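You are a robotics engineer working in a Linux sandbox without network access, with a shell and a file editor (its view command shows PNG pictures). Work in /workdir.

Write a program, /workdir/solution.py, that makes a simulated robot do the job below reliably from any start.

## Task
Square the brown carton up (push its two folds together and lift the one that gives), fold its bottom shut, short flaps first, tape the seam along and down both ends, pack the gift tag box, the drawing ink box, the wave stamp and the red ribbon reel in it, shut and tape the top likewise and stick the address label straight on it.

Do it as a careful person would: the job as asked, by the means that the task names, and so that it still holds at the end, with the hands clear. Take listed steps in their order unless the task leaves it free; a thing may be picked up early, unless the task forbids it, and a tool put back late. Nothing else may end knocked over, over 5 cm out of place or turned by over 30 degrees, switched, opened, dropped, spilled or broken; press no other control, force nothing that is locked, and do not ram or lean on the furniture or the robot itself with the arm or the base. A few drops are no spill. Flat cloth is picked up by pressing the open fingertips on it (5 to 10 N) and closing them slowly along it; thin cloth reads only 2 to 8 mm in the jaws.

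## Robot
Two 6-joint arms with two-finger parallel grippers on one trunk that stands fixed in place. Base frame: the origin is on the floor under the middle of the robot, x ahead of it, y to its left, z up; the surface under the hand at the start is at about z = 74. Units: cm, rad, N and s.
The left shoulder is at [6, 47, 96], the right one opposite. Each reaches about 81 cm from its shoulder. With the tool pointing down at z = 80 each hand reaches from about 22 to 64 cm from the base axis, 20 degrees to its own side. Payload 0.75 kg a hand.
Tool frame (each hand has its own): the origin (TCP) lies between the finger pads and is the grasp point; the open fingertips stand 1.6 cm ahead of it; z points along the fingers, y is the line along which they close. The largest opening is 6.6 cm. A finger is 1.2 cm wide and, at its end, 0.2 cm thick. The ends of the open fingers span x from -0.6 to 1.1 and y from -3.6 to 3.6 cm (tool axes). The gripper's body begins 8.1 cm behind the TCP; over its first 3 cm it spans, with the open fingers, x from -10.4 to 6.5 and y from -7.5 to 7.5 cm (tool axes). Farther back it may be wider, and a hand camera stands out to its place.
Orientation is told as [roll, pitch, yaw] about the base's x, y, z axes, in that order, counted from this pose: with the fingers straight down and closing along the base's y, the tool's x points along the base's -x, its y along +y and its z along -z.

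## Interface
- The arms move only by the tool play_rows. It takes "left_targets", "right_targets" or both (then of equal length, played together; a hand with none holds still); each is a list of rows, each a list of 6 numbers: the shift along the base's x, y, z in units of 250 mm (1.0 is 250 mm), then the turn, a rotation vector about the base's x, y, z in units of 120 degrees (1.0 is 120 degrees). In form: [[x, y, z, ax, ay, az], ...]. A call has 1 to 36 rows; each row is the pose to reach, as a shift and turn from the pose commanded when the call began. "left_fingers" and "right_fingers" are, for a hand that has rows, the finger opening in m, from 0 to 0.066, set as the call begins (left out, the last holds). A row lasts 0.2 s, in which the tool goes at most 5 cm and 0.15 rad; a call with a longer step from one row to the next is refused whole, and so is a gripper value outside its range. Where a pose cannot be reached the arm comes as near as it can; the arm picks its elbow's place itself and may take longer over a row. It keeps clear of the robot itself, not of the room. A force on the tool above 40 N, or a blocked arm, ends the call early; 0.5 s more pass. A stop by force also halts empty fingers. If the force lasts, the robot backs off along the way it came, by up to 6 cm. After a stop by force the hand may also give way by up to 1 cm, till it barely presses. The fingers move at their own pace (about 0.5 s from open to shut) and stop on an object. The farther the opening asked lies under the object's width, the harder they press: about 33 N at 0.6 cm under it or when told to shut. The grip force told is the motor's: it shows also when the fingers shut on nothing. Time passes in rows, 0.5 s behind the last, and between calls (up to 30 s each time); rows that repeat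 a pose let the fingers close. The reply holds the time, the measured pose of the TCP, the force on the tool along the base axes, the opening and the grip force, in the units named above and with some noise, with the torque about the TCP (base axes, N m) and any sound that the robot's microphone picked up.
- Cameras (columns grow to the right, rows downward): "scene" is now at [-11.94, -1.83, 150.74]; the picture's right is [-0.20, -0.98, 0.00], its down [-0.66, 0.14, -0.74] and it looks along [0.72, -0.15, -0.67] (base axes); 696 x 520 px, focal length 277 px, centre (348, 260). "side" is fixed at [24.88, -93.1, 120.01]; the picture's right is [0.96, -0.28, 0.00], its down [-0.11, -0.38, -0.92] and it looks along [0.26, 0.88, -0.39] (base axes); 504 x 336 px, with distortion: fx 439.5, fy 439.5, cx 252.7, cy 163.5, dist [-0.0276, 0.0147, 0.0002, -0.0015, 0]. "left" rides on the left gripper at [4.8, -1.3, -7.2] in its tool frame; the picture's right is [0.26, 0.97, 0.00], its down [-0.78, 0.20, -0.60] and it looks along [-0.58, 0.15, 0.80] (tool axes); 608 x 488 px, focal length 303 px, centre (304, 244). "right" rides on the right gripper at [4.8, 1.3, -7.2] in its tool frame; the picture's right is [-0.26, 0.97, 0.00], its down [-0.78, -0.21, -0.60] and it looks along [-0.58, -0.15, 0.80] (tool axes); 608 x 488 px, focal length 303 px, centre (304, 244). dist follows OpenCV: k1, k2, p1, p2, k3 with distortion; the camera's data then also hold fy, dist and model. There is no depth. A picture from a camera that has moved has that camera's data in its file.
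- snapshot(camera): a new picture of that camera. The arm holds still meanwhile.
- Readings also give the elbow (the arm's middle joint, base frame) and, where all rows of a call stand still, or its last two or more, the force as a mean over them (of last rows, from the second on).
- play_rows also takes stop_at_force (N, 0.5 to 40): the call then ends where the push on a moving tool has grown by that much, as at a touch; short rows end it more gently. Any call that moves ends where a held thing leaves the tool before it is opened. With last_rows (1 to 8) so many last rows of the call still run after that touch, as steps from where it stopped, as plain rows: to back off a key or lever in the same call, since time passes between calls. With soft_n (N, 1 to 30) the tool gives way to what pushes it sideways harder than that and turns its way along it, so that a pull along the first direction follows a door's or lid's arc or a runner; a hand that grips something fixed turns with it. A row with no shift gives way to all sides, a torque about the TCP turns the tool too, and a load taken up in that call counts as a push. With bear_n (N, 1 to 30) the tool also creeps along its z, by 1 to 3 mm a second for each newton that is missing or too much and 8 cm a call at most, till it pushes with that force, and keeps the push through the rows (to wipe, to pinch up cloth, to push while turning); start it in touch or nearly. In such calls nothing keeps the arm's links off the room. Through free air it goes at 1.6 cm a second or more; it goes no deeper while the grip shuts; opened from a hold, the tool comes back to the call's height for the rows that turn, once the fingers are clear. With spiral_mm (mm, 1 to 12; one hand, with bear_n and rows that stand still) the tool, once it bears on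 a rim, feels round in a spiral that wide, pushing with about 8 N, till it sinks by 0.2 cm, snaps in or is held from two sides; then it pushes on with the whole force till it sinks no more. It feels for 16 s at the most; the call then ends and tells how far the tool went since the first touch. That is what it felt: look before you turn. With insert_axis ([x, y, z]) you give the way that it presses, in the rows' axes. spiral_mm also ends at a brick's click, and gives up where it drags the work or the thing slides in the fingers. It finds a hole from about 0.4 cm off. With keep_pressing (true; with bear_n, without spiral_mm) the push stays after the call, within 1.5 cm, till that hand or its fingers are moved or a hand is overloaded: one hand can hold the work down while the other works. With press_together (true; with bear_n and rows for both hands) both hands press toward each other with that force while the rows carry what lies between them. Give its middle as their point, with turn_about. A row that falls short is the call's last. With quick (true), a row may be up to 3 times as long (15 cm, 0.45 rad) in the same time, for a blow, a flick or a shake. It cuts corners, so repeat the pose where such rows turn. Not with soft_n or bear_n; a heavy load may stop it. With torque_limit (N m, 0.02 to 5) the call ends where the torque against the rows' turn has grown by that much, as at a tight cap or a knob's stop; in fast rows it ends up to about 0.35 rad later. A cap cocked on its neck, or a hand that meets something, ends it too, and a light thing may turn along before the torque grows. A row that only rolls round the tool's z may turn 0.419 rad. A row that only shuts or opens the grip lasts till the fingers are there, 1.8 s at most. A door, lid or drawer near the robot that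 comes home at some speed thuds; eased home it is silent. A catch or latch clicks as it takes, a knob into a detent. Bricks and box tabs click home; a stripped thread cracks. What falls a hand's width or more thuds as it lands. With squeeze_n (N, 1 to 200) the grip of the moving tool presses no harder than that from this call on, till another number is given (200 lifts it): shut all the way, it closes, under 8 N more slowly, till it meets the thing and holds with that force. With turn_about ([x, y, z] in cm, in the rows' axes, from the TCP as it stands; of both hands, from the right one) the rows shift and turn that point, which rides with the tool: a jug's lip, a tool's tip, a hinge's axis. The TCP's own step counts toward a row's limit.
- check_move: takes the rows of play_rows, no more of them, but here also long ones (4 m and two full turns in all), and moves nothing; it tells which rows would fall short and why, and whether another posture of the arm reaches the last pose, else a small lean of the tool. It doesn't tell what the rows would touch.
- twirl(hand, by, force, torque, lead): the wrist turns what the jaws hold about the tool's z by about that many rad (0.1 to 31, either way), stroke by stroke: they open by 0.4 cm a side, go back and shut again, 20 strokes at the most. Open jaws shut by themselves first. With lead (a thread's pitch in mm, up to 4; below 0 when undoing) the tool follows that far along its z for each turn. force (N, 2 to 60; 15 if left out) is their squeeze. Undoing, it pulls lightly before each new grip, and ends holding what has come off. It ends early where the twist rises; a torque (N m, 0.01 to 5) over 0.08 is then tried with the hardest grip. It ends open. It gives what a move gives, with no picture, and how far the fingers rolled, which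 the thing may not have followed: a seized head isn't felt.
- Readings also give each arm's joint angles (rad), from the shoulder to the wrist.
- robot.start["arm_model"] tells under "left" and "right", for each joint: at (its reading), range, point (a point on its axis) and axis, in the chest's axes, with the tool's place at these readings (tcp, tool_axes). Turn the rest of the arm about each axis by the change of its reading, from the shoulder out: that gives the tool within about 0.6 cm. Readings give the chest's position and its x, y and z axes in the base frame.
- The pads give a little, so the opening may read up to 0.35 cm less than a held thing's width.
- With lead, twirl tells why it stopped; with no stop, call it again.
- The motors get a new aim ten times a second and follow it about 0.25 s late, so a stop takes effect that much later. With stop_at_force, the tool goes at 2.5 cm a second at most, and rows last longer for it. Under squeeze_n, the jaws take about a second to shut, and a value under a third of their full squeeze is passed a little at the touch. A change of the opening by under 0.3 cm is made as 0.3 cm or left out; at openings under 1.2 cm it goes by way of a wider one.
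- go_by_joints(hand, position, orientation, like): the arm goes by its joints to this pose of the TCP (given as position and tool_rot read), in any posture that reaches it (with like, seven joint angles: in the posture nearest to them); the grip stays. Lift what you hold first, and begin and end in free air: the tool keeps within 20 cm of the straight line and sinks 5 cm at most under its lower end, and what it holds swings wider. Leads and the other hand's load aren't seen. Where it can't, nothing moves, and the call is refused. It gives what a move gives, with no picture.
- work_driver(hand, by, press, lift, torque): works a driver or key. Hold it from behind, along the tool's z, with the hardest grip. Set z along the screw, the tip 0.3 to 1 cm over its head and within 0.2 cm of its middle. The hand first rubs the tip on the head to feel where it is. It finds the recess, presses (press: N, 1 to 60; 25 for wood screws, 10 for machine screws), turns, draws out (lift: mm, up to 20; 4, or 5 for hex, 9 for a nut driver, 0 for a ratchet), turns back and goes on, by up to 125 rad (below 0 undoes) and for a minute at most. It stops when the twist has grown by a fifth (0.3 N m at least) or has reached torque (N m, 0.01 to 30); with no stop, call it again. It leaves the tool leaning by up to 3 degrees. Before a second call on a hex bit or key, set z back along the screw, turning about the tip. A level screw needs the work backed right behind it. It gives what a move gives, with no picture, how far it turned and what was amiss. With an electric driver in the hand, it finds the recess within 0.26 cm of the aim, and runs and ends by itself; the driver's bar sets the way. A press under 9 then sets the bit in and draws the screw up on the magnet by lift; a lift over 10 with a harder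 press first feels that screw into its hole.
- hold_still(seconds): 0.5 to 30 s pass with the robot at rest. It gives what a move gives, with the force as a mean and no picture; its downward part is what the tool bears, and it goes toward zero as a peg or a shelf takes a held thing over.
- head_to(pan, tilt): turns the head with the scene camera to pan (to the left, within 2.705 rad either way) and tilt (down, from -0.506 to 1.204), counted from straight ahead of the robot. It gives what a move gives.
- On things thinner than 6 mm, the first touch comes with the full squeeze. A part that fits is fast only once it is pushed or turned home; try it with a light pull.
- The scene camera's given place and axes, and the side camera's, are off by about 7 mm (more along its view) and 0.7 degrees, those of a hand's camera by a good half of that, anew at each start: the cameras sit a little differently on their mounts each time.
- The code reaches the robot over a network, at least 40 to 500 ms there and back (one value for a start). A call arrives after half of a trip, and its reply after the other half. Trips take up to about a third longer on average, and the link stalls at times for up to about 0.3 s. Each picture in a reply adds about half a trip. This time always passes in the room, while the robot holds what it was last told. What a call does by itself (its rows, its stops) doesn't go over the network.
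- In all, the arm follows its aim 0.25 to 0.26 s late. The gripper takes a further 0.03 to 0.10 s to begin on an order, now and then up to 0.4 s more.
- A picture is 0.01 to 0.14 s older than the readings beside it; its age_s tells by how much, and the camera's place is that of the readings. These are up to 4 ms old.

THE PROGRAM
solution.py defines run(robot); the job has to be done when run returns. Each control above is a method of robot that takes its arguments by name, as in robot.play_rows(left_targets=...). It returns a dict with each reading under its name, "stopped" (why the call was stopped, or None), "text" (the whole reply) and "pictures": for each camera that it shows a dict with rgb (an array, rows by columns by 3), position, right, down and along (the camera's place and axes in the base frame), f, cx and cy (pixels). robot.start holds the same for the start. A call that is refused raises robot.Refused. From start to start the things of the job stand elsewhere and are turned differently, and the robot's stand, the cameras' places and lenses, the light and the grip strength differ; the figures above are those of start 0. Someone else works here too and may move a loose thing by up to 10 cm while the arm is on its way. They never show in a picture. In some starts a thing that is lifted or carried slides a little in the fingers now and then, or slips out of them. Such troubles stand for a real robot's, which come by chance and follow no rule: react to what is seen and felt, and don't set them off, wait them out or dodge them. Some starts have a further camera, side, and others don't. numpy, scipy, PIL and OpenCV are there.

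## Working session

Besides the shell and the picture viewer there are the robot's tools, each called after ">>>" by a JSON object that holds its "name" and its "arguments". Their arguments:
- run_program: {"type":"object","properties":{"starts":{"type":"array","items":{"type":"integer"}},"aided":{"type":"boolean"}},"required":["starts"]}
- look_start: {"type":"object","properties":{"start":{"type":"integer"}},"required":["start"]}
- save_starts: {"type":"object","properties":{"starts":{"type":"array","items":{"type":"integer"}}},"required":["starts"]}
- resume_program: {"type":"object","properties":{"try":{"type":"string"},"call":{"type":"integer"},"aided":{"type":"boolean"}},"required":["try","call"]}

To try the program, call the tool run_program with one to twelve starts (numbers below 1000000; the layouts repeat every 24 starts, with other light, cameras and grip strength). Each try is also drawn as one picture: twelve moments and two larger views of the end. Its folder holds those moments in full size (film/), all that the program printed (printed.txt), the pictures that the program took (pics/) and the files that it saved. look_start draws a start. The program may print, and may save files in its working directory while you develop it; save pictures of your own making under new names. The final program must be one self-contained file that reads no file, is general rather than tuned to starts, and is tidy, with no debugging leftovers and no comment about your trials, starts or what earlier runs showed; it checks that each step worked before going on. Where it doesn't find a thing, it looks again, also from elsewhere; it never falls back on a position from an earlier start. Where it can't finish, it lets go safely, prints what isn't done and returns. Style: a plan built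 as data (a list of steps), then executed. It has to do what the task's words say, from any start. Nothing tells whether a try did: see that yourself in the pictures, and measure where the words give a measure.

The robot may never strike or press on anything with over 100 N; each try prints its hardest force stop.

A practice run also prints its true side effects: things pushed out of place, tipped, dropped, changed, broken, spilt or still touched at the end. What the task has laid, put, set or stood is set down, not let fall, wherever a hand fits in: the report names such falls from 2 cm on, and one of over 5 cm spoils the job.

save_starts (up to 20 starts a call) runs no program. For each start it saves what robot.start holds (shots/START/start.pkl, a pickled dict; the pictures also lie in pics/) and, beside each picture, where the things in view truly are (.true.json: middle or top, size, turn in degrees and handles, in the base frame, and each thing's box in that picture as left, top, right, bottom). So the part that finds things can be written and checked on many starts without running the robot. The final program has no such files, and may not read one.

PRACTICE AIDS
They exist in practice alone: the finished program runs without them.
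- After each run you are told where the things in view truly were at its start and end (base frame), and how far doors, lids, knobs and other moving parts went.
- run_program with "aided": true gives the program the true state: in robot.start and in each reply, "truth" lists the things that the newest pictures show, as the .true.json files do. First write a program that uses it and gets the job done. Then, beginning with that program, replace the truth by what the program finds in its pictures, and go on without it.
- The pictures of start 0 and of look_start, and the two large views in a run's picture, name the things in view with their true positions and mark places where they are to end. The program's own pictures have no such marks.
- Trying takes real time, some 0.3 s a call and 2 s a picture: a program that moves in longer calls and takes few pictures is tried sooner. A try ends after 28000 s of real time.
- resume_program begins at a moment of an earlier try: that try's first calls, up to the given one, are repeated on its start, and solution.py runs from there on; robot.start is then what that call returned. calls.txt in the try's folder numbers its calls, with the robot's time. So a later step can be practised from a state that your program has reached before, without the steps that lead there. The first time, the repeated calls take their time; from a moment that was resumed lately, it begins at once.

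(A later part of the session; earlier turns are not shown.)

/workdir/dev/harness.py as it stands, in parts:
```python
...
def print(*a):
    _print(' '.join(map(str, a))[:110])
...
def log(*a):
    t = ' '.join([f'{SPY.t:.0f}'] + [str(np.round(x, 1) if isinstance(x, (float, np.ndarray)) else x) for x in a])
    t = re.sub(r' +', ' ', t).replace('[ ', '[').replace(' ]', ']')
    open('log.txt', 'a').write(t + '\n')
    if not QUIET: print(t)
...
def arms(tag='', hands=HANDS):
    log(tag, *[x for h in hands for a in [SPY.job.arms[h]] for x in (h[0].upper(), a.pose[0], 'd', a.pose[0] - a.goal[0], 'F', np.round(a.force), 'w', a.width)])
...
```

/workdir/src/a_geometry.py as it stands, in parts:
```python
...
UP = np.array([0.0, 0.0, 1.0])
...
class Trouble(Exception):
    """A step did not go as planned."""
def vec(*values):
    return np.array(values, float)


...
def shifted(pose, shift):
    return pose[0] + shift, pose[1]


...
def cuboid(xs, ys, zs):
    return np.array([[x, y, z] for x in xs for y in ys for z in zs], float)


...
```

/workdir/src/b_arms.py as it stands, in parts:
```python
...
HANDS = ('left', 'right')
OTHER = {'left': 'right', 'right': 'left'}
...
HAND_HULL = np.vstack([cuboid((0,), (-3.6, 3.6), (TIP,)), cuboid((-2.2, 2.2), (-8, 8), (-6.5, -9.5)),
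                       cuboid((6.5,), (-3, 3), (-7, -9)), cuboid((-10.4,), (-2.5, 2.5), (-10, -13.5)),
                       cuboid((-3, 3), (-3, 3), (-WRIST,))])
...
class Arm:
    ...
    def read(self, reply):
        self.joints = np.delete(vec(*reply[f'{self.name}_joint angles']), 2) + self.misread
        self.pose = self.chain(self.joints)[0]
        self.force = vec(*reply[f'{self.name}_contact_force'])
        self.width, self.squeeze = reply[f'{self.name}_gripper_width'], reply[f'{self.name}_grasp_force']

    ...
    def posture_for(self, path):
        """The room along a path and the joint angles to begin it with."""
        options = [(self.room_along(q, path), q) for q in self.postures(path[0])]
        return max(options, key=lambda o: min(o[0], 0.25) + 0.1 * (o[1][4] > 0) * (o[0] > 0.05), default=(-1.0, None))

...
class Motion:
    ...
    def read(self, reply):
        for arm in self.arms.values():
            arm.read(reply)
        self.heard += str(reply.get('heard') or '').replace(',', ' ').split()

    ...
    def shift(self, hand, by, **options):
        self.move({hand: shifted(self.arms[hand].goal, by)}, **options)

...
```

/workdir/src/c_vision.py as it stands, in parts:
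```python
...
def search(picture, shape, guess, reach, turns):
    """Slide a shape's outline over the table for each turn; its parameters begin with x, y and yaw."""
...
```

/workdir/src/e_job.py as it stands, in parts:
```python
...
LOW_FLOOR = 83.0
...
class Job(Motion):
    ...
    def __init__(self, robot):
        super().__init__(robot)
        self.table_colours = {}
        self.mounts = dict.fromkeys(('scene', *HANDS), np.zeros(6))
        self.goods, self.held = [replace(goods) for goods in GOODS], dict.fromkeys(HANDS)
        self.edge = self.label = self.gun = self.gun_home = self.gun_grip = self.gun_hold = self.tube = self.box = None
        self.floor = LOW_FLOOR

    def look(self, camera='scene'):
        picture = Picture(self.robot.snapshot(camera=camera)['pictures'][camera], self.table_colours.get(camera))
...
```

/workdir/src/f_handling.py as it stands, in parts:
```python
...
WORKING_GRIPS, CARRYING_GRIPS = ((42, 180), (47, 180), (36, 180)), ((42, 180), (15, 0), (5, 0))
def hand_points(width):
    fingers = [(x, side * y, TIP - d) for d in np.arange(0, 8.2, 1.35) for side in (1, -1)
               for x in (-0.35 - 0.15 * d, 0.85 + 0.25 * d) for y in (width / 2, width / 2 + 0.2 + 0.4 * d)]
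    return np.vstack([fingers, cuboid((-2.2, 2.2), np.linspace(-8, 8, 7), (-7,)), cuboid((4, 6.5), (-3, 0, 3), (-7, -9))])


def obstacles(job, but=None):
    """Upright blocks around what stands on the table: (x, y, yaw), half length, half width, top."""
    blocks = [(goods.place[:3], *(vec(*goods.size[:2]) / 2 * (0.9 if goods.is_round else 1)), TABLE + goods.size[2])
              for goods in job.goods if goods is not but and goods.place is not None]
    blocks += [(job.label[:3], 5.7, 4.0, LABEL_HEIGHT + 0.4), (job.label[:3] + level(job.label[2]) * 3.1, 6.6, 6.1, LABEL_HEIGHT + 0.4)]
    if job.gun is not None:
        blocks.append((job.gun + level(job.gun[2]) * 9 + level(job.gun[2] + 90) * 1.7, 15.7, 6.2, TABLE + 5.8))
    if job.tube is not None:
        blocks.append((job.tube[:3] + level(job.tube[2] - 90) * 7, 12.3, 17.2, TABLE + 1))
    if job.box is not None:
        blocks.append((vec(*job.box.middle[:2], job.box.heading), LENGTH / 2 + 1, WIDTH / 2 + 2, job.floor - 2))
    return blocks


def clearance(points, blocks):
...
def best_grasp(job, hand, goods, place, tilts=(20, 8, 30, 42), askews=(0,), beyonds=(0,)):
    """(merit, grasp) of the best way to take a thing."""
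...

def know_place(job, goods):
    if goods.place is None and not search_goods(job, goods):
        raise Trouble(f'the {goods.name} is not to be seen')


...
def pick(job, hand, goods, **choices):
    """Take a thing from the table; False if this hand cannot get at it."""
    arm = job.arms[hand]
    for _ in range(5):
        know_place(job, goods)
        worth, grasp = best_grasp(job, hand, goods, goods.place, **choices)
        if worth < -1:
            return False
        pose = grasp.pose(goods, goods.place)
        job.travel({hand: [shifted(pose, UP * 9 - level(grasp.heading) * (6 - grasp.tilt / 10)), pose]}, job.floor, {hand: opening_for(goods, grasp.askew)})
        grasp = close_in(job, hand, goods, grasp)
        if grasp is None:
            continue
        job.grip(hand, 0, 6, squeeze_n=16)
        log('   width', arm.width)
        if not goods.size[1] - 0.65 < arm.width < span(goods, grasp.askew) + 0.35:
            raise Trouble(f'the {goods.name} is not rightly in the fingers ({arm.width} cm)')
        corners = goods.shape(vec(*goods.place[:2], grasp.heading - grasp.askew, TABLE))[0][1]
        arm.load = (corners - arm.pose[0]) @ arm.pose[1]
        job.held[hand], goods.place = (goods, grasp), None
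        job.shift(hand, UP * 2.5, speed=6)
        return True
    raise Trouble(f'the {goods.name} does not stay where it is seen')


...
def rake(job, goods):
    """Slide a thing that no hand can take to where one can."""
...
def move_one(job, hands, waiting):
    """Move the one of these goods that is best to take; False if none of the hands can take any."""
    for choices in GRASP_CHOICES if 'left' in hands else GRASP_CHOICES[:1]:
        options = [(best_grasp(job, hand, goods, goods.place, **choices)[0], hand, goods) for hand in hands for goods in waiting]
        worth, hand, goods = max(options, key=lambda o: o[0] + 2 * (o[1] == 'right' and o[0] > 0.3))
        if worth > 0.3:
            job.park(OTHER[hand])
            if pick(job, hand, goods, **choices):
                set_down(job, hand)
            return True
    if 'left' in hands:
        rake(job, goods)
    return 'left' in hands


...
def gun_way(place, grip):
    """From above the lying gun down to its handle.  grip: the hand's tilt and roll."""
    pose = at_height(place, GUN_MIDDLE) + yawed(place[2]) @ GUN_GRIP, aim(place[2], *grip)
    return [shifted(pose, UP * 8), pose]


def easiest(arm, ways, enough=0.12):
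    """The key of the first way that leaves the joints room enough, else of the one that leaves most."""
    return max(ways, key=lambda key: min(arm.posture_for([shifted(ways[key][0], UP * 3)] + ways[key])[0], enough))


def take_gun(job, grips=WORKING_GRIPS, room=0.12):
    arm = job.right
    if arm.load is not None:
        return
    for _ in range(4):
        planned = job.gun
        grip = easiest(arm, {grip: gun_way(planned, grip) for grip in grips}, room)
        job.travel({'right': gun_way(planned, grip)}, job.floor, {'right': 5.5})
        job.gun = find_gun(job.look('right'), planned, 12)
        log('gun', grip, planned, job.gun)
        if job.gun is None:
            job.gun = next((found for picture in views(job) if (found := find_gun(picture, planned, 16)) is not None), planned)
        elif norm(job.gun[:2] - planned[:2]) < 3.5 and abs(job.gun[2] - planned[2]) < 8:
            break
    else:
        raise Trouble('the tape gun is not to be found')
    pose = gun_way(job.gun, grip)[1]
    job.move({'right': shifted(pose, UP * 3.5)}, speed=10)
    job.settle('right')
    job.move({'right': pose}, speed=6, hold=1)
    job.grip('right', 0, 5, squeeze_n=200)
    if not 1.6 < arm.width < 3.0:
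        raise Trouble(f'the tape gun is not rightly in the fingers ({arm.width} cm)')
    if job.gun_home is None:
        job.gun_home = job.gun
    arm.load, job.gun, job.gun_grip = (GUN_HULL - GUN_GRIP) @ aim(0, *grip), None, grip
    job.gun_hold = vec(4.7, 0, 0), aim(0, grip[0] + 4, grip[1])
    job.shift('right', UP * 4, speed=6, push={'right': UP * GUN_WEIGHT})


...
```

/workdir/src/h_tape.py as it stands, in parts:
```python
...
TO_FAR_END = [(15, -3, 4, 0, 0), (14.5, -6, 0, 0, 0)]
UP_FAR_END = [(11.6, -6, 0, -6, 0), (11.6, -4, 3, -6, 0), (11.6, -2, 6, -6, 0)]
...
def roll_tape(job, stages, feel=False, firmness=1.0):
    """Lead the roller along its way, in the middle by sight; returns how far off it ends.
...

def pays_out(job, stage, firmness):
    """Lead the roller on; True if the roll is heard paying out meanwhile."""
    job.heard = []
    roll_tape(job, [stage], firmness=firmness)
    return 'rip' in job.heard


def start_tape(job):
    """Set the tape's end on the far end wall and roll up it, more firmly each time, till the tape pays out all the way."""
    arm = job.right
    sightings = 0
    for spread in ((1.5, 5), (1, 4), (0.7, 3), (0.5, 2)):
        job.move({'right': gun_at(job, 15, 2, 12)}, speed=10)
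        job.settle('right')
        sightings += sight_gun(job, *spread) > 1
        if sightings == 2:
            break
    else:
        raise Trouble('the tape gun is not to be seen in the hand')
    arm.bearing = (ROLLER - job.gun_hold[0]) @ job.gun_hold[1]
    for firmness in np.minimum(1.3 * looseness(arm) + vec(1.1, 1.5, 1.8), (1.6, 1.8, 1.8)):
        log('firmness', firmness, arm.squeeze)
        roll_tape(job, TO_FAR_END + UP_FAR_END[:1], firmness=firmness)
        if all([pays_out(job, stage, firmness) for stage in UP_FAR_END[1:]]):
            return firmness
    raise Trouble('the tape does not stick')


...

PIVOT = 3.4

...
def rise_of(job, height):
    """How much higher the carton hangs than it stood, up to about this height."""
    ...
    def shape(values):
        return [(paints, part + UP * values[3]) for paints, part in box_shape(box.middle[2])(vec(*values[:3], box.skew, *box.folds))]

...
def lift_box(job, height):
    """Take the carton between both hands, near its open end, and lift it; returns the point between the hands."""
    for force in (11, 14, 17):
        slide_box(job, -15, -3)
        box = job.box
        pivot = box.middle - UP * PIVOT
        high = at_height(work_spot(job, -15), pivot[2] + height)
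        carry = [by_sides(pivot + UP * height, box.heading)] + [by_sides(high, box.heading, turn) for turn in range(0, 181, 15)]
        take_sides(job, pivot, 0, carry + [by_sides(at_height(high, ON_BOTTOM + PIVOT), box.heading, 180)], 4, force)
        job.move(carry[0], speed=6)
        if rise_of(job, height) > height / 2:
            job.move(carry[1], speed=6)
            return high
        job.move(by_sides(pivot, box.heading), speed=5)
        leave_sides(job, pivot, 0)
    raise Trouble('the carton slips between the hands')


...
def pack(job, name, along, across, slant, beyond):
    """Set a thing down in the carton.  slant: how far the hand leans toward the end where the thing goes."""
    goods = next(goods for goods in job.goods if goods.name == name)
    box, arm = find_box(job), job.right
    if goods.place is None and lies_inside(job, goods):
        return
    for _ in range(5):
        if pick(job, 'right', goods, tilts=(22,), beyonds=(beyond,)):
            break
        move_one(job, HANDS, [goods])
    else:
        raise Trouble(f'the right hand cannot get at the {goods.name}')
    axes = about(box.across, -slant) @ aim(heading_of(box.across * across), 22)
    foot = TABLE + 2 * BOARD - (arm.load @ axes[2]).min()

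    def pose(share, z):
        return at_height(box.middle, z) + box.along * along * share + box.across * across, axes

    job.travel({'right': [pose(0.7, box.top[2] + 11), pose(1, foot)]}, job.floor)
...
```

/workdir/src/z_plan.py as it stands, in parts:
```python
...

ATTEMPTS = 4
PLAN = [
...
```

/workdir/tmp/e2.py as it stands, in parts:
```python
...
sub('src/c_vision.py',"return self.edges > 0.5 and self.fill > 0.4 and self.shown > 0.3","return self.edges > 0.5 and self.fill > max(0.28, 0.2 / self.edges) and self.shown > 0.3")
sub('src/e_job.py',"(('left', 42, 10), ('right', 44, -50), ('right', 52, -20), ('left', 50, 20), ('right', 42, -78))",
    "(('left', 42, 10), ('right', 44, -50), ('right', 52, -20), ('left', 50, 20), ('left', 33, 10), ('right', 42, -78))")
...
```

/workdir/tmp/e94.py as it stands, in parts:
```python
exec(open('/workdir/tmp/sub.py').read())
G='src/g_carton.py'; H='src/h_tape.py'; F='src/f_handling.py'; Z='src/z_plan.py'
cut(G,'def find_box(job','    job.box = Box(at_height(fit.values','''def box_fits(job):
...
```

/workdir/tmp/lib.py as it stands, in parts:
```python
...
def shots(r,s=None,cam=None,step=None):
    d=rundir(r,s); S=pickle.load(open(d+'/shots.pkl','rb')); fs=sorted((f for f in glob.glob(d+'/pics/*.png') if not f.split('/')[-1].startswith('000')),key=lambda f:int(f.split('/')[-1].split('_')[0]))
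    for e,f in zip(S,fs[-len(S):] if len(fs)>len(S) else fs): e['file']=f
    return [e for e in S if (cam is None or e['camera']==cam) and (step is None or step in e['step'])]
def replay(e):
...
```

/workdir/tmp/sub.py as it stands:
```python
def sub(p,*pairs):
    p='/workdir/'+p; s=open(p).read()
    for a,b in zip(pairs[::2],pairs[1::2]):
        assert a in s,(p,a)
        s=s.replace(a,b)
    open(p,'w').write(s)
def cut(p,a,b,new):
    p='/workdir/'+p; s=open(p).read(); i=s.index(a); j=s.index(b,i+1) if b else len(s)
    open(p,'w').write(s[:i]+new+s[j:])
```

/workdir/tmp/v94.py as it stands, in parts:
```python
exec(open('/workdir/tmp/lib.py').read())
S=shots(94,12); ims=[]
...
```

```bash
cd /workdir; cat > tmp/sl.py <<'E'
import glob,re,sys,numpy as np
for f in sorted(glob.glob('runs/09[0-4]_*/log.txt')):
    L=open(f).read().splitlines()
    for i,l in enumerate(L):
        if ' slid L' in l and ' squeezed' in L[i-1]:
            def P(l): 
                v=[np.array(x.split(),float) for x in re.findall(r'\[([^\]]*)\]',l)]; return v
            a,b=P(L[i-1]),P(l)
            cmd=((b[0]+b[3])-(a[0]+a[3]))/2
            pre=[x for x in L[:i] if 'TRUE c' in x][-1]; post=[x for x in L[i:] if 'TRUE c' in x]
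            if not post: continue
            c0,c1=P(pre)[0],P(post[0])[0]
            h=np.radians(float(re.search(r'ex (\S+)',post[0])[1])); al=np.array([np.cos(h),np.sin(h),0]); al*=np.sign(al[0])
            if abs(cmd@al)>1.5 and not('99' in f and float(l.split()[0])>1150): print(f[5:-8],l.split()[0],'z',c0[2],'cmd',round(cmd@al,1),'got',round((c1-c0)@al,1),'F',b[2],b[5])
E
python3 tmp/sl.py; cat runs/094_start99/printed.txt | tail -12; ls runs/094_start99
```

```text
Trouble in "tape the bottom": the tape does not stick
Trouble in "turn the carton over": the carton has not turned over
Trouble in "turn the carton over": the carton does not come into place
Trouble in "turn the carton over": the carton does not come into place
Trouble in "turn the carton over": the carton slips between the hands
Not done: turn the carton over; spread its long flaps; pack the gift tag box; pack the drawing ink box; pack t
pictures 151 last step: turn the carton over 951
calls.txt
film
film.png
log.txt
pics
printed.txt
shots.pkl
solution.py
steps.pkl
text.txt
trace.txtTraceback (most recent call last):
  File "/workdir/tmp/sl.py", line 12, in <module>
    c0,c1=P(pre)[0],P(post[0])[0]
          ~^^^^^
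  File "/workdir/tmp/sl.py", line 7, in P
    v=[np.array(x.split(),float) for x in re.findall(r'\[([^\]]*)\]',l)]; return v
       ~~~~~~~~^^^^^^^^^^^^^^^^^
ValueError: could not convert string to float: '0.0,'
```

```bash
cd /workdir; sed -i "s/np.array(x.split(),float)/np.array(x.replace(',',' ').split(),float)/" tmp/sl.py; python3 tmp/sl.py; grep -n 'heard\|STOP' runs/094_start99/log.txt | tail; awk '$2>=955 && $2<=1017' runs/094_start99/trace.txt | cut -c1-190
```

```text
091_start15 729 z 86.1 cmd 1.8 got 1.6 F [2. 4. 3.] [-3. -5.  2.]
091_start9 782 z 86.1 cmd 2.9 got 2.9 F [2. 4. 1.] [-3. -3.  2.]
092_start10 598 z 86.1 cmd -2.2 got -1.4 F [ 8. -3. -4.] [ 2. -1. -5.]
092_start10 1466 z 79.2 cmd 3.1 got 2.9 F [-4.  9.  2.] [ 1. -1. -4.]
092_start16 1423 z 79.2 cmd 4.1 got 3.8 F [-4.  8.  2.] [ 0. -1. -1.]
092_start17 1525 z 79.2 cmd 3.4 got 3.3 F [-5.  8.  2.] [ 2. -1. -1.]
092_start18 1356 z 79.2 cmd 3.6 got 3.1 F [-5.  8.  3.] [ 0.  0. -1.]
092_start2 1168 z 79.2 cmd 3.9 got 3.9 F [-4.  7.  2.] [-0. -0.  1.]
092_start21 1679 z 79.2 cmd 3.2 got 2.8 F [-4.  8.  2.] [ 0. -1. -2.]
092_start22 1208 z 79.2 cmd 3.6 got 3.4 F [-4.  9.  2.] [ 0. -2. -1.]
092_start23 1313 z 79.2 cmd 3.0 got 2.7 F [-4. 10.  2.] [ 1. -1. -5.]
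092_start4 1864 z 79.2 cmd 3.6 got 3.3 F [-3.  7.  2.] [-1. -2.  0.]
092_start8 1232 z 79.2 cmd 3.5 got 3.3 F [-4.  8.  3.] [ 1. -1. -1.]
093_start14 1001 z 86.1 cmd 1.7 got 0.9 F [ 2.  3. -1.] [-4. -4.  2.]
093_start14 1750 z 79.2 cmd 3.5 got 3.3 F [-5.  9.  2.] [ 2. -2. -1.]
093_start18 1661 z 79.2 cmd 1.5 got 1.4 F [-5.  9.  2.] [ 0. -1. -3.]
093_start22 1258 z 79.2 cmd 3.7 got 3.3 F [-4.  8.  1.] [-0. -0.  1.]
093_start23 1338 z 79.2 cmd 3.5 got 3.4 F [-4. 10.  2.] [-0. -3. -5.]
093_start4 813 z 86.1 cmd 5.0 got 5.3 F [-3.  8.  1.] [-5. -5.  5.]
093_start6 818 z 86.1 cmd 1.9 got -0.3 F [2. 3. 1.] [-4. -3.  2.]
093_start6 1420 z 79.2 cmd 4.2 got 4.2 F [-3.  8.  2.] [-4. -2.  3.]
093_start96 1540 z 79.2 cmd 3.9 got 3.8 F [-4.  8.  2.] [ 1. -1. -0.]
094_start101 1478 z 79.2 cmd 3.5 got 3.4 F [-4.  9.  2.] [ 0. -3. -5.]
094_start11 1816 z 79.2 cmd 3.7 got 3.4 F [-5.  8.  2.] [ 0. -2. -1.]
094_start17 1570 z 79.2 cmd 3.8 got 3.7 F [-3.  8.  2.] [ 0. -1.  2.]
094_start21 1428 z 79.2 cmd 3.7 got 3.3 F [-5.  9.  2.] [ 1. -0. -0.]
094_start4 1353 z 79.2 cmd 3.8 got 3.5 F [-3.  9.  2.] [-0. -2. -1.]
094_start7 1428 z 79.2 cmd 3.8 got 3.7 F [-3.  8.  2.] [ 0. -2. -2.]
094_start9 1406 z 79.2 cmd 3.9 got 3.8 F [-4.  9.  2.] [-0. -2. -1.]
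094_start96 796 z 86.1 cmd 1.8 got 0.5 F [2. 4. 1.] [-4. -4.  2.]
094_start96 1473 z 79.2 cmd 3.4 got 3.0 F [-4.  7.  1.] [-1. -2.  0.]
094_start97 683 z 86.1 cmd 2.0 got 1.8 F [2. 3. 2.] [-5. -3.  2.]
094_start97 1264 z 79.2 cmd 3.3 got 3.1 F [-3.  8.  2.] [-4. -3.  1.]
094_start99 944 z 86.1 cmd 1.7 got 1.5 F [2. 4. 2.] [-4. -4.  3.]
094_start99 1036 z 86.1 cmd 4.5 got -0.0 F [-4.  8.  3.] [-3. -5.  2.]
094_start99 1059 z 86.1 cmd 4.7 got 0.1 F [-4. 12.  2.] [-4. -8.  2.]
094_start99 1083 z 86.1 cmd 4.5 got 0.1 F [-3. 13.  2.] [-5. -9.  2.]
094_start99 1108 z 86.1 cmd 4.4 got -0.1 F [-4. 12.  3.] [ -3. -10.   1.]
094_start99 1132 z 86.1 cmd 4.4 got 0.0 F [-3. 15.  3.] [ -3. -11.   2.]
53:419 STOP stopped in row 3 (right hand): the held thing left the tool; the commanded pose is now the measured one
78:511 STOP stopped in row 5 (right hand): the held thing left the tool; the commanded pose is now the measured one
82:533 STOP stopped in row 6 (right hand): the held thing left the tool; the commanded pose is now the measured one
180:709 heard snap
203:720 heard snap
221:743 heard snap
331:889 heard snap
604 957 lift_box>take_sides>travel L [44.3 -1.1 98.8] d[0.1 -0.1 0.1] F[-4 3 1] w0.0 R [42.9 -28.8 101.8] d[-0.1 0.1 -0 ] F[-4 -0 1] w3.98
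605 959 take_sides>travel>move L [44.3 -1.1 88.2] d[-0.1 -0.1 -0.1] F[-0 0 2] w0.0 R [42.9 -28.8 88.2] d[-0.2 0.1 0.2] F[1 -0 1] w3.98
606 961 lift_box>take_sides>move L [44.2 -3.1 83.2] d[0 -0.1 0.2] F[-4 4 2] w0.0 R [43 -26.8 83.2] d[0 0.1 0.1] F[-2 0 3] w3.98
607 962 lift_box>take_sides>move L [44 -5.8 83.2] d[0 0 0.1] F[-3 4 3] w0.0 R [43.2 -24.1 83.2] d[0.1 0.1 -0 ] F[-3 -0 2] w3.98
608 964 lift_box>take_sides>move L [44 -6.1 83.2] d[0.3 0.1 0.2] F[-3 13 2] w0.0 R [43.2 -23.8 83.2] d[0.3 -0.1 0 ] F[-3 -11 2] w3.98
609 966 turn_over>lift_box>move L [44 -6.1 90.5] d[0.4 0.1 -0.3] F[6 4 -4] w0.0 R [43.2 -23.8 90.5] d[0.1 -0 -0.1] F[4 -8 -3] w3.98
611 969 turn_over>lift_box>move L [44 -6.1 83.2] d[0.8 -0 1.9] F[-2 14 9] w0.0 R [43.2 -23.8 83.2] d[0.3 -0.2 -0.1] F[-4 -12 2] w3.98
612 971 lift_box>leave_sides>move L [44 -5.1 83.2] d[-0.1 -0.1 0.1] F[3 -3 -1] w0.0 R [43.1 -24.8 83.2] d[0.2 0.1 -0.1] F[2 -1 -1] w3.98
613 972 lift_box>leave_sides>move L [44.3 -1.1 86.2] d[-0.1 0 -0.5] F[4 -3 -3] w0.0 R [42.9 -28.8 86.2] d[0.1 0.1 -0.3] F[4 1 -5] w3.98
614 974 travel>lift>move L [44.3 -1.1 98.8] d[0.1 -0.1 -0.4] F[1 0 -3] w0.0 R [42.9 -28.8 101.8] d[0.1 -0 -0.1] F[-0 1 -2] w3.98
615 978 find_box>park>travel L [31 27 103] d[0 0.2 -0 ] F[2 -2 0] w0.0 R [34 -52 103] d[-0.2 0.1 0.1] F[3 -1 2] w3.98
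617 983 lift_box>take_sides>travel L [44.3 -1.1 99.3] d[-0.2 -0 0.1] F[-5 3 1] w0.0 R [42.7 -28.8 102.3] d[-0 0 0.2] F[-3 -1 1] w3.98
618 985 take_sides>travel>move L [44.3 -1.1 88.2] d[-0.1 0.1 0.2] F[1 1 2] w0.0 R [42.7 -28.8 88.2] d[-0.2 0.1 0.1] F[2 -0 1] w3.98
619 986 lift_box>take_sides>move L [44.2 -3.1 83.2] d[-0.1 0.1 0.4] F[-3 2 3] w0.0 R [42.8 -26.8 83.2] d[0.1 0.2 0.1] F[-4 -0 3] w3.98
620 988 take_sides>settle>stay L [44.2 -3.1 83.2] d[-0 0 0.1] F[-4 3 3] w0.0
621 989 take_sides>settle>stay R [42.8 -26.8 83.2] d[0.1 0.1 -0 ] F[-1 1 2] w3.98
622 990 lift_box>take_sides>move L [44 -5.8 83.2] d[0.2 -0 -0.1] F[-4 4 2] w0.0 R [43 -24.1 83.2] d[-0.2 -0.2 -0.1] F[-2 -0 1] w3.98
623 992 lift_box>take_sides>move L [44 -6.1 83.2] d[0.3 -0.1 -0.1] F[-2 17 3] w0.0 R [43 -23.8 83.2] d[0.2 -0.2 0 ] F[-4 -13 2] w3.98
624 994 turn_over>lift_box>move L [44 -6.1 90.5] d[0.2 0 -1.2] F[5 8 -6] w0.0 R [43 -23.8 90.5] d[0.1 -0.1 -0.1] F[2 -11 -2] w3.98
626 996 turn_over>lift_box>move L [43.9 -6.2 90.5] d[0.3 0.1 -1.1] F[6 8 -5] w0.0 R [42.9 -23.9 90.5] d[0.2 -0 -0 ] F[2 -12 -3] w3.98
627 1004 attempt>turn_over>move L [43.9 -6.2 90.5] d[-0 -0.2 -0.7] F[4 8 -3] w0.0 R [42.9 -23.9 90.5] d[-0.1 -0.1 0.1] F[4 -10 -2] w3.98
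628 1005 attempt>turn_over>move L [43.9 -6.2 86.1] d[0.3 -0.3 1.2] F[-1 13 9] w0.0 R [42.9 -23.9 86.1] d[0.3 -0.3 0.8] F[-3 -10 8] w3.98
629 1007 attempt>turn_over>move L [43.9 -6.2 82.8] d[0.7 -0.4 1.7] F[-1 11 8] w0.0 R [42.9 -23.9 82.8] d[0.7 -0.4 0.8] F[-2 -12 8] w3.98
630 1008 turn_over>leave_sides>move L [43.9 -5.2 83.1] d[0.2 -0 -0.4] F[3 -3 -3] w0.0 R [42.8 -24.9 83.1] d[0.1 -0.1 -0.1] F[2 1 -1] w3.98
631 1010 turn_over>leave_sides>move L [44.2 -1.2 86.1] d[-0 -0 -0.8] F[4 -3 -4] w0.0 R [42.6 -28.8 86.1] d[-0.1 -0 -0.3] F[4 0 -3] w3.98
632 1012 travel>lift>move L [44.2 -1.2 98.3] d[0 -0.1 -0.5] F[1 -1 -2] w0.0 R [42.6 -28.8 98.4] d[-0.1 -0.1 0.1] F[0 0 -3] w3.98
633 1016 find_box>park>travel L [31 27 103] d[-0.1 -0.1 -0.2] F[4 -2 -0] w0.0 R [34 -52 103] d[-0.1 0.1 -0.2] F[4 -0 1] w3.98
```

```bash
cd /workdir; for s in 4 21 17 97 101 96 7 9 11; do grep 'lift_box>take_sides>move' runs/094_start$s/trace.txt | tail -1 | cut -d' ' -f4- | sed 's/\[[0-9. -]*\] d/d/g'; grep -m1 'turn_over>lift_box>move' runs/094_start$s/trace.txt | cut -d' ' -f4- | sed 's/\[[0-9. -]*\] d/d/g; s/^/      /'; grep -A1 risen runs/094_start$s/log.txt | grep TRUE | cut -c1-70; done; grep -B3 -A12 risen runs/092_start10/log.txt | cut -c1-150 | grep -v ' box '
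```

```text
L d[0.3 -0 0.1] F[-3 16 3] w0.0 R d[0.3 -0.2 0.1] F[-3 -12 4] w3.99
      L d[0 0.2 -1.2] F[7 5 -6] w0.0 R d[0.2 -0 -0.1] F[2 -8 -2] w3.99
777 TRUE c [43.2 -14.3 92.1] ex -3.4 ez [-0.02, -0.17, -0.98] th 88 bb
L d[0.3 0.1 0.2] F[-4 16 2] w0.0 R d[0.3 -0.2 -0.1] F[-2 -11 1] w3.99
      L d[0.3 0.1 -0.8] F[7 4 -5] w0.0 R d[0.3 -0.1 -0.1] F[3 -8 -3] w3.99
870 TRUE c [43.2 -14.3 92.4] ex -2.9 ez [-0.01, -0.12, -0.99] th 90 bb
L d[0 -0.1 0.3] F[-2 12 1] w0.0 R d[0.2 0 0.2] F[-0 -11 2] w3.97
      L d[-0.4 -0.2 -0.9] F[4 3 -4] w0.0 R d[0.1 0.1 -0.1] F[4 -8 -2] w3.97
926 TRUE c [44.3 -14.2 92.] ex -3.0 ez [-0.01, -0.17, -0.99] th 89 bb9
L d[0.1 -0.1 0.2] F[-2 13 3] w0.0 R d[0.2 0 0 ] F[-3 -10 2] w4.0
      L d[-0.1 -0.1 -0.9] F[6 3 -5] w0.0 R d[-0 0.1 -0 ] F[3 -8 -2] w4.0
704 TRUE c [43.3 -14.5 92.3] ex -3.3 ez [-0.01, -0.15, -0.99] th 90 bb
L d[0.5 0.5 -0.2] F[-3 16 2] w0.0 R d[0.3 -0.5 0.1] F[-5 -14 2] w3.99
      L d[0.3 0.7 -1.3] F[6 6 -6] w0.0 R d[0.1 -0.3 0.2] F[4 -10 -3] w3.99
878 TRUE c [44.5 -13.7 92.] ex -3.0 ez [-0.02, -0.19, -0.98] th 90 bb9
L d[0.2 0 0 ] F[-2 13 2] w0.0 R d[0.2 -0.1 0.1] F[-4 -10 3] w3.98
      L d[-0 0.1 -0.8] F[6 3 -6] w0.0 R d[-0 -0 -0] F[4 -8 -4] w3.98
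820 TRUE c [42.3 -14.3 92.2] ex -3.0 ez [-0.01, -0.14, -0.99] th 88 bb
L d[0.4 0.2 0.3] F[-2 15 1] w0.0 R d[0.3 -0.1 0 ] F[-5 -12 2] w3.97
      L d[0.3 0.2 -0.8] F[7 5 -5] w0.0 R d[0.3 -0.1 0 ] F[4 -10 -3] w3.97
832 TRUE c [43.4 -14.3 92.5] ex -5.0 ez [-0.01, -0.12, -0.99] th 88 bb
L d[0.3 0.3 -0.1] F[-3 15 2] w0.0 R d[0.5 -0.2 0 ] F[-5 -12 1] w3.98
      L d[0.1 0.4 -1 ] F[6 4 -6] w0.0 R d[0 -0.1 0.1] F[4 -9 -3] w3.98
787 TRUE c [43.2 -14.6 92.3] ex -3.4 ez [-0.01, -0.17, -0.99] th 89 bb
L d[0.3 -0.1 0.4] F[-2 13 1] w0.0 R d[0.2 -0 0 ] F[-4 -12 2] w3.98
      L d[-0 -0 -0.9] F[5 5 -6] w0.0 R d[0 0.1 -0 ] F[3 -8 -2] w3.98
1047 TRUE c [42.9 -14.7 92.3] ex -3.0 ez [-0.02, -0.16, -0.99] th 87 b
795 TRUE c [45.5 -14.8 86.1] ex -3.0 ez [-0.0, -0.0, -1.0] th 87 bb90 fb90 lb90 rb90
809 squeezed L [45.6 -5.6 82.9] d [0.1 0.2 -0.3] F [-2. 12. 3.] w 0.0 R [45.2 -23.4 83.2] d [0.2 0.1 0.1] F [-4. -11. 3.] w 4.0
811 risen (np.float64(0.3), 51, 96) (np.float64(2.3), 35, 93) (np.float64(5.9), 26, 85) (np.float64(6.0), 25, 85)
811 TRUE c [45.6 -14.7 87.5] ex -3.1 ez [-0.01, -0.23, -0.97] th 87 bb90 fb90 lb90 rb90
822 TRUE c [45.2 -14.2 86.1] ex -2.1 ez [0.0, 0.0, -1.0] th 87 bb90 fb90 lb90 rb90
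836 squeezed L [45. -5.1 83.2] d [-0.1 0.1 0.1] F [-3. 16. 3.] w 0.0 R [45.1 -23. 83.4] d [0.3 -0. 0.2] F [-4. -14. 3.] w 4.0
838 risen (np.float64(1.9), 25, 96) (np.float64(4.9), 46, 97) (np.float64(6.1), 53, 94) (np.float64(6.2), 51, 93)
838 TRUE c [45.3 -13.3 91.8] ex -2.5 ez [-0.01, -0.21, -0.98] th 87 bb90 fb90 lb90 rb90
850 low TRUE c [44.4 -15.4 81.8] ex 177.9 ez [0.0, 0.12, 0.99] th 87 bb90 fb90 lb90 rb90
860 TRUE c [43.9 -14.8 79.2] ex 178.9 ez [-0.0, 0.0, 1.0] th 87 fb90
860 blues 12 13 17 8 7 6 1 -1 0 0
860 #550 turn the carton over
860 TRUE c [43.9 -14.8 79.2] ex 178.9 ez [-0.0, 0.0, 1.0] th 87 fb90
875 spread L [43.7 -2.2 89.4] d [0.1 0. 1.] F [4. -7. 3.] w 0.0 R [43.6 -27. 88.6] d [-0.1 0.2 0.1] F [0. 2. 6.] w 5.0
875 TRUE c [43.5 -14.6 79.2] ex -179.8 ez [0.0, -0.0, 1.0] th 87 bb90 bt-59 fb90 ft-64
880 TRUE c [43.4 -14.3 79.2] ex 179.8 ez [-0.0, 0.0, 1.0] th 87 bt-29 ft-32
```

```bash
cd /workdir; sed -n 1,60p tmp/lib.py; ls runs/094_start99/pics | tail -30 | tr '\n' ' '
```

```text
import glob,json,pickle,time,sys
for f in sorted(glob.glob('/workdir/src/*.py')): exec(compile(open(f).read(),f,'exec'))
np.set_printoptions(precision=2,suppress=True,linewidth=170)
def load(png):
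    j=json.load(open(png[:-4]+'.json')); j['rgb']=cv2.imread(png)[...,::-1]; return j
def truth(s):
    T={}
    for f in glob.glob(f'/workdir/shots/{s}/pics/*.true.json'):
        t=json.load(open(f))
        for e in (t if isinstance(t,list) else t.get('things',t)): T[e['name']]=e
    return T
def draw(pic,parts,sc=3,pad=12,size=None,im=None,text=''):
    px=np.vstack([pic.project(p) for _,p in parts]); lo=np.floor(px.min(0)-pad).astype(int); hi=np.ceil(px.max(0)+pad).astype(int)
    if size:
        m=(lo+hi)//2; r=int((hi-lo).max()/2); lo=m-r; hi=m+r; sc=size/(2*r)
    src=(pic.rgb if im is None else np.dstack([im*255]*3))[...,::-1]
    M=np.float32([[sc,0,(-lo[0])*sc],[0,sc,(-lo[1])*sc]]); o=cv2.warpAffine(np.ascontiguousarray(src),M,(size,size) if size else tuple(((hi-lo)*sc).astype(int)),flags=cv2.INTER_CUBIC)
    o=(255*(o.clip(0,255)/255)**.75).astype(np.uint8)
    for n,rows in outline_samples(pic,parts).items():
        P=px[rows[:,0].astype(int)]*(1-rows[:,2:3])+px[rows[:,1].astype(int)]*rows[:,2:3]
        for p in P: cv2.circle(o,tuple(((p-lo)*sc).round().astype(int).tolist()),0 if size and size<200 else 1,(255,0,255),-1)
    cv2.putText(o,text,(2,11),0,.38,(0,255,255),1)
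    return o
def grid(ims,n,f='/workdir/tmp/m.png'):
    h=max(i.shape[0] for i in ims); w=max(i.shape[1] for i in ims)
    ims=[np.pad(i,((0,h-i.shape[0]),(0,w-i.shape[1]),(0,0))) for i in ims]; ims+=[ims[0]*0]*(-len(ims)%n)
    cv2.imwrite(f,np.vstack([np.hstack(ims[i:i+n]) for i in range(0,len(ims),n)]))
exec(open('/workdir/dev/harness.py').read())
def rundir(r,s=None):
    L=sorted(glob.glob('/workdir/runs/%s_start%s'%('*' if r=='l' else '%03d'%int(r),'*' if s is None else s)))
    return L[-1]
def shots(r,s=None,cam=None,step=None):
    d=rundir(r,s); S=pickle.load(open(d+'/shots.pkl','rb')); fs=sorted((f for f in glob.glob(d+'/pics/*.png') if not f.split('/')[-1].startswith('000')),key=lambda f:int(f.split('/')[-1].split('_')[0]))
    for e,f in zip(S,fs[-len(S):] if len(fs)>len(S) else fs): e['file']=f
    return [e for e in S if (cam is None or e['camera']==cam) and (step is None or step in e['step'])]
def replay(e):
    class Rb:
        def snapshot(s,camera):
            return dict(e.get('reply',{}),pictures={camera:dict(e['raw'],rgb=cv2.imread(e['file'])[...,::-1])})
    job=object.__new__(Job); job.__dict__.update(thaw(e['job'])); job.left,job.right=job.arms['left'],job.arms['right']; job.robot=Rb()
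    if 'scene' not in job.mounts:
        job.mounts=dict.fromkeys(('scene',*HANDS),np.zeros(6))
        for a in job.arms.values(): a.misread=np.zeros(6)
    return job,job.look(e['camera'])
print=_print
def tc(*a,**k): pass
def log(*a): print(*[np.round(x,1) if isinstance(x,(float,np.ndarray)) else x for x in a])
np.set_printoptions(precision=2)
818_scene.json 818_scene.png 833_scene.json 833_scene.png 852_scene.json 852_scene.png 866_scene.json 866_scene.png 879_scene.json 879_scene.png 887_scene.json 887_scene.png 893_scene.json 893_scene.png 908_scene.json 908_scene.png 921_scene.json 921_scene.png 928_scene.json 928_scene.png 934_scene.json 934_scene.png 947_scene.json 947_scene.png 960_scene.json 960_scene.png 973_scene.json 973_scene.png 980_scene.json 980_scene.png 
```

```bash
cd /workdir; ls runs/094_start99/film; python3 -c "
import cv2
im=cv2.imread('runs/094_start99/film.png'); print(im.shape)
cv2.imwrite('tmp/m.png', im[int(im.shape[0]*0.55):])"
```

```text
00_0s.png
01_687s.png
02_803s.png
03_864s.png
04_881s.png
05_978s.png
06_1141s.png
07_1247s.png
08_1356s.png
09_1432s.png
10_1505s.png
11_1586s.png
(1000, 1280, 3)
```

View /workdir/tmp/m.png

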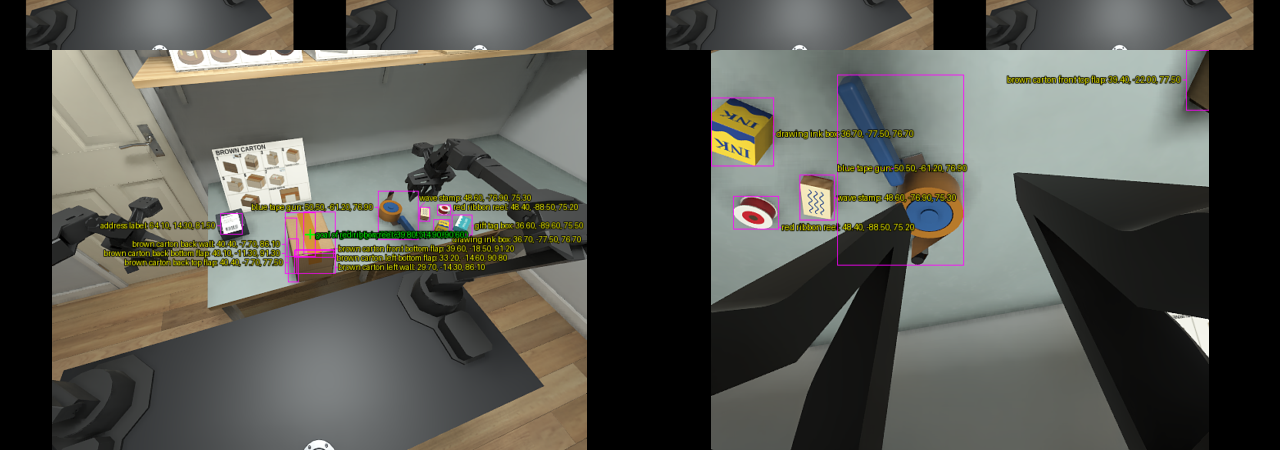

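```bash
cd /workdir; grep -n 'gift\|TROUBLE' runs/094_start12/log.txt | head -14 | cut -c1-150; sed -n 131,146p runs/094_start18/log.txt | cut -c1-200; cat > tmp/t30.py <<'E'
exec(open('/workdir/tmp/lib.py').read())
S=[e for e in shots(94,18) if 553<e['t']<600]
e=S[-3]; print([(round(x['t']),x['camera']) for x in S])
job,pic=replay(S[0])
print([(g.name,g.place) for g in job.goods], job.gun)
for gun in (vec(45,-69,28),vec(42,-63,0)):
  job.gun=None
  for grip in ((42,180),(47,180),(36,180),(25,180),(15,0),(5,0)):
    way=gun_way(gun,grip); tcp,ax=way[1]
    print(grip, 'hand', round(clearance(tcp+hand_points(5.5)@ax.T,obstacles(job)),1),'hull',round(clearance(tcp+HAND_HULL@ax.T,obstacles(job)),1),'room',round(job.right.posture_for([shifted(way[0],UP*3)]+way)[0],2), 'low', (tcp+HAND_HULL@ax.T)[:,2].min().round(1))
E
python3 tmp/t30.py
```

```text
8:113 gift tag box right 98 42 0 moved [0.2 2.3] -3 z -0.4 err [0.8 2.7]
9:118 lies gift tag box 0 [(83, 80), (0, 0), (24, 88)]
10:118 lost gift tag box False
11:125 search gift tag box (0, [35.0, 16.0, 99.0], 100, 68) (1, [34.0, 16.0, 95.0], 83, 73)
12:131 gift tag box right 99 42 0 moved [0. 2.3] -4 z -0.4 err [0.7 2.7]
13:136 lies gift tag box 0 [(93, 83), (47, 78), (22, 89)]
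14:136 lost gift tag box False
15:143 search gift tag box (0, [35.0, 16.0, 99.0], 100, 68) (1, [34.0, 16.0, 95.0], 83, 73)
16:149 gift tag box right 99 42 0 moved [0.2 2.3] -4 z -0.4 err [0.9 2.7]
17:154 lies gift tag box 0 [(85, 79), (0, 0), (15, 94)]
18:154 lost gift tag box False
19:162 search gift tag box (0, [35.0, 16.0, 99.0], 100, 68) (1, [34.0, 16.0, 95.0], 82, 73)
20:167 gift tag box right 99 42 0 moved [0. 2.4] -4 z -0.5 err [0.7 2.8]
21:172 lies gift tag box 0 [(95, 87), (0, 0), (0, 94)]
533 box [42.8 -9.2 -30.7 -0. 51.5 53.3 82. 88.] 1.0 0.9 1.0
533 TRUE c [42.7 -9.5 86.1] ex -30.5 ez [-0.0, 0.0, -1.0] th 90 bb51 fb51 lb87 rb87
541 gun (42, 180) [42. -63. 0.] [42.2 -63.5 1.]
549 span 53.4
553 STOP stopped in row 9 (right hand): the held thing left the tool; the commanded pose is now the measured one
553 TROUBLE in tape the bottom : stopped in row 9 (right hand): the held thing left the tool; the commanded pose is now the measured one ['tape_seam:2188', 'travel:481', 'play:317']
563 gun (42, 180) [49.7 -57.5 51.] None
576 gun (42, 180) [45.1 -69.2 27.2] [44.8 -69.2 28.1]
579 STOP stopped in row 4 (right hand): the force on the tool passed its limit at 43 N (the readings are from after the stop); th
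579 TROUBLE in tape the bottom : stopped in row 4 (right hand): the force on the tool passed its limit at 43 N (the readings are from after the stop); the commanded pose is now the me ['tape_seam:2185
590 gun (42, 180) [44.8 -69.2 28.1] [44.9 -69. 27.6]
593 STOP stopped in row 4 (right hand): the force on the tool passed its limit at 40 N (the readings are from after the stop); th
593 TROUBLE in tape the bottom : stopped in row 4 (right hand): the force on the tool passed its limit at 40 N (the readings are from after the stop); the commanded pose is now the me ['tape_seam:2185
603 gun (42, 180) [44.9 -69. 27.6] [45.5 -68.7 27.4]
631 box [42.8 -9.2 -30.7 -0.2 51.5 53.3 81.3 88.] 1.0 0.9 1.0
631 TRUE c [42.7 -9.5 86.1] ex -30.5 ez [-0.0, 0.0, -1.0] th 90 bb51 fb51 lb87 rb87
[(563, 'right'), (569, 'scene'), (576, 'right'), (590, 'right')]
[('gift tag box', array([ 37.  , -90.  , -54.21,  74.  ])), ('drawing ink box', array([ 37., -78., -45.,  74.])), ('wave stamp', array([ 49.  , -89.  , -79.33,  74.  ])), ('red ribbon reel', array([ 49. , -77. , -34.9,  74. ]))] [ 49.66 -57.46  51.03]
(42, 180) hand 2.2 hull -0.3 room 0.55 low 75.2
(47, 180) hand 1.9 hull -0.3 room 0.53 low 75.3
(36, 180) hand 2.4 hull -0.2 room 0.57 low 75.1
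(25, 180) hand 2.8 hull 1.6 room 0.54 low 74.9
(15, 0) hand 2.6 hull 4.7 room 0.59 low 74.9
(5, 0) hand 2.9 hull 4.4 room 0.55 low 74.8
(42, 180) hand 5.2 hull 5.0 room 0.25 low 75.2
(47, 180) hand 5.0 hull 4.5 room 0.33 low 75.3
(36, 180) hand 5.6 hull 5.6 room 0.19 low 75.1
(25, 180) hand 6.5 hull 6.5 room 0.16 low 74.9
(15, 0) hand 6.9 hull 7.3 room 0.35 low 74.9
(5, 0) hand 6.8 hull 7.2 room 0.58 low 74.8
```

```bash
cd /workdir; cat > tmp/ed.py <<'E'
exec(open('/workdir/tmp/sub.py').read())
sub('src/e_job.py', """        self.floor = LOW_FLOOR

    def look""", """        self.floor, self.missed = LOW_FLOOR, set()

    def look""")
sub('src/f_handling.py', """    if job.gun is not None:
        blocks.append""", """    if job.gun is not None and job.gun is not but:
        blocks.append""")
sub('src/f_handling.py', '''    """Take a thing from the table; False if this hand cannot get at it."""
    arm = job.arms[hand]
    for _ in range(5):''', '''    """Take a thing from the table; False if this hand does not get at it."""
    arm = job.arms[hand]
    for _ in range(3):''')
sub('src/f_handling.py', """        job.shift(hand, UP * 2.5, speed=6)
        return True
    raise Trouble(f'the {goods.name} does not stay where it is seen')
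""", """        job.missed.discard((OTHER[hand], goods))
        job.shift(hand, UP * 2.5, speed=6)
        return True
    job.missed.add((hand, goods))
    return False
""")
sub('src/f_handling.py', """        options = [(best_grasp(job, hand, goods, goods.place, **choices)[0], hand, goods) for hand in hands for goods in waiting]
""", """        options = [(best_grasp(job, hand, goods, goods.place, **choices)[0] - 2 * ((hand, goods) in job.missed), hand, goods)
                   for hand in hands for goods in waiting]
""")
sub('src/f_handling.py', """    if 'left' in hands:
        rake(job, goods)
""", """    if 'left' in hands:
        job.missed.clear()
        rake(job, goods)
""")
sub('src/f_handling.py', """def take_gun(job, grips=WORKING_GRIPS, room=0.12):
""", '''def grip_for_gun(job, grips, room):
    """The easiest of those grips in which the hand stays clear of the things around the gun."""
    ways, blocks = {grip: gun_way(job.gun, grip) for grip in grips}, obstacles(job, job.gun)
    hand = np.vstack([hand_points(5.5), HAND_HULL, cuboid((-7, -3.5), (-2.5, 2.5), (-9, -13.5))])
    clear = {grip: way for grip, way in ways.items() if clearance(way[1][0] + hand @ way[1][1].T, blocks) > 1}
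    return easiest(job.right, clear or ways, room)


def take_gun(job, grips=WORKING_GRIPS, room=0.12):
''')
sub('src/f_handling.py', """        planned = job.gun
        grip = easiest(arm, {grip: gun_way(planned, grip) for grip in grips}, room)
""", """        planned, grip = job.gun, grip_for_gun(job, grips, room)
""")
sub('src/h_tape.py', """        roll_tape(job, TO_FAR_END + UP_FAR_END[:1], firmness=firmness)
        if all([pays_out(job, stage, firmness) for stage in UP_FAR_END[1:]]):
            return firmness
""", """        roll_tape(job, TO_FAR_END + UP_FAR_END[:-1], firmness=firmness)
        job.heard = []
        roll_tape(job, UP_FAR_END[-1:], firmness=firmness)
        if 'rip' in job.heard:
            return firmness
""")
cut('src/h_tape.py', 'def pays_out(', 'def start_tape(', '')
sub('src/h_tape.py', "till the tape pays out all the way.", "till the roll is heard paying out.")
sub('src/h_tape.py', "PIVOT = 3.4", "PIVOT = 2.7")
sub('src/h_tape.py', "    for force in (11, 14, 17):\n        slide_box", "    for force, slip in ((14, 2.1), (17, 2.5), (20, 3.5)):\n        slide_box")
sub('src/h_tape.py', "if rise_of(job, height) > height / 2:", "if rise_of(job, height) > height - slip:")
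sub('src/h_tape.py', """            break
        move_one(job, HANDS, [goods])""", """            break
        know_place(job, goods)
        move_one(job, HANDS, [goods])""")
sub('src/z_plan.py', "ATTEMPTS = 4", "ATTEMPTS = 5")
E
python3 tmp/ed.py; grep -n "def start_tape" -B6 src/h_tape.py; cat tmp/sub.py; grep -n "gun (" runs/094_start*/log.txt | awk '{print $3,$4}' | sort | uniq -c; python3 tmp/fe2.py 094 | tail -30
```

```text
133-
134-def looseness(arm):
135-    """How much more the gun gives way in this grip than in the hardest one."""
136-    return 33 / np.clip(arm.squeeze, 18, 33) - 1
137-
138-
139:def start_tape(job):
def sub(p,*pairs):
    p='/workdir/'+p; s=open(p).read()
    for a,b in zip(pairs[::2],pairs[1::2]):
        assert a in s,(p,a)
        s=s.replace(a,b)
    open(p,'w').write(s)
def cut(p,a,b,new):
    p='/workdir/'+p; s=open(p).read(); i=s.index(a); j=s.index(b,i+1) if b else len(s)
    open(p,'w').write(s[:i]+new+s[j:])
      8 (15, 0)
     32 (42, 180)
094/21 645 f1.8 g23 (-0.2 -8.3 y4 F13) (0.4 -6.2 y6 F11) (1.2 -4.0 y5 F11 r)
094/21 717 f1.6 g23 (0.1 -7.0 y1 F13) (0.7 -4.9 y-1 F12 r) (1.0 -2.6 y-1 F11 r) (1.5 0.2 y0 F6 r)
       830 reds 8.1 6.5 7.4
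094/21 1300 f1.6 g22 (0.1 -6.9 y-1 F11 r) (0.4 -4.7 y0 F10 rsr) (0.6 -2.3 y2 F10 r) (1.2 0.3 y2 F6 r)
       1406 reds 7.4 7.3 6.4
094/4 623 f1.6 g20 (-0.5 -7.4 y-2 F12) (0.6 -5.2 y-2 F10 r) (1.0 -2.9 y-1 F8 r) (1.4 -0.3 y-1 F7 r)
       736 reds 9.0 8.2 9.6
094/4 1214 f1.6 g19 (-0.9 -7.3 y-1 F11 r) (0.1 -5.0 y-1 F10 rsr) (1.1 -2.4 y0 F9 r) (1.3 -0.4 y2 F5 r)
       1330 reds 9.3 10.3 8.6
094/7 666 f1.5 g24 (0.4 -7.4 y-3 F12) (0.3 -5.2 y-2 F11 r) (0.8 -2.9 y0 F8 r) (1.1 -0.2 y-1 F6 r)
       790 reds 9.2 9.0 8.3
094/7 1283 f1.5 g25 (0.6 -6.5 y0 F11 r) (0.4 -4.2 y2 F11 sr) (0.9 -1.9 y2 F9 r) (1.3 0.6 y-1 F5)
       1406 reds 9.1 9.0 7.9
094/9 622 f1.1 g33 (0.3 -6.9 y0 F11) (0.6 -4.7 y-2 F9 r) (0.9 -2.2 y-2 F9 r) (0.8 -0.1 y-2 F5 r)
       743 reds 8.9 8.8 9.0
094/9 1261 f1.1 g33 (0.1 -7.2 y-1 F11 r) (0.3 -4.8 y1 F11 rsr) (0.4 -2.4 y1 F10 r) (0.6 -0.4 y0 F7 r)
       1382 reds 9.1 8.6 8.1
094/96 642 f1.3 g29 (0.5 -7.1 y-1 F9) (0.4 -5.0 y0 F11 r) (0.7 -2.7 y-1 F9 r) (0.7 -0.2 y0 F5 r)
       772 reds 9.4 8.6 8.3
094/96 1315 f1.3 g28 (0.5 -7.1 y1 F10 r) (0.5 -4.9 y2 F10 rsr) (0.6 -2.6 y2 F9 r) (0.6 -0.5 y2 F6 r)
       1447 reds 7.8 7.9 7.6
094/97 554 f1.1 g33 (0.3 -6.8 y1 F11) (0.4 -4.9 y-2 F7 r) (0.3 -2.5 y3 F6 r) (0.8 0.3 y0 F4 r)
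       664 reds 9.3 7.9 8.8
094/97 1135 f1.1 g33 (0.3 -7.1 y0 F10 r) (0.5 -5.0 y0 F8 rsr) (0.5 -2.4 y1 F8 r) (1.4 0.5 y-1 F4 r)
       1245 reds 9.2 9.2 9.1
094/99 691 f1.1 g32 (-0.2 -7.7 y2 F11) (0.5 -5.7 y-2 F8) (0.7 -3.2 y1 F6 r)
094/99 704 f1.5 g31 (0.6 -8.1 y-1 F11) (0.9 -5.9 y-1 F11) (0.7 -3.9 y-2 F7 r)
094/99 716 f1.8 g32 (0.3 -8.1 y0 F12) (0.5 -6.4 y1 F12) (1.0 -3.9 y1 F8 r)
094/99 797 f1.1 g32 (0.4 -7.1 y2 F9) (0.3 -4.9 y1 F9 r) (0.5 -2.7 y0 F8 r) (0.8 0.1 y1 F5 r)
       924 reds 6.8 5.5 4.7
```

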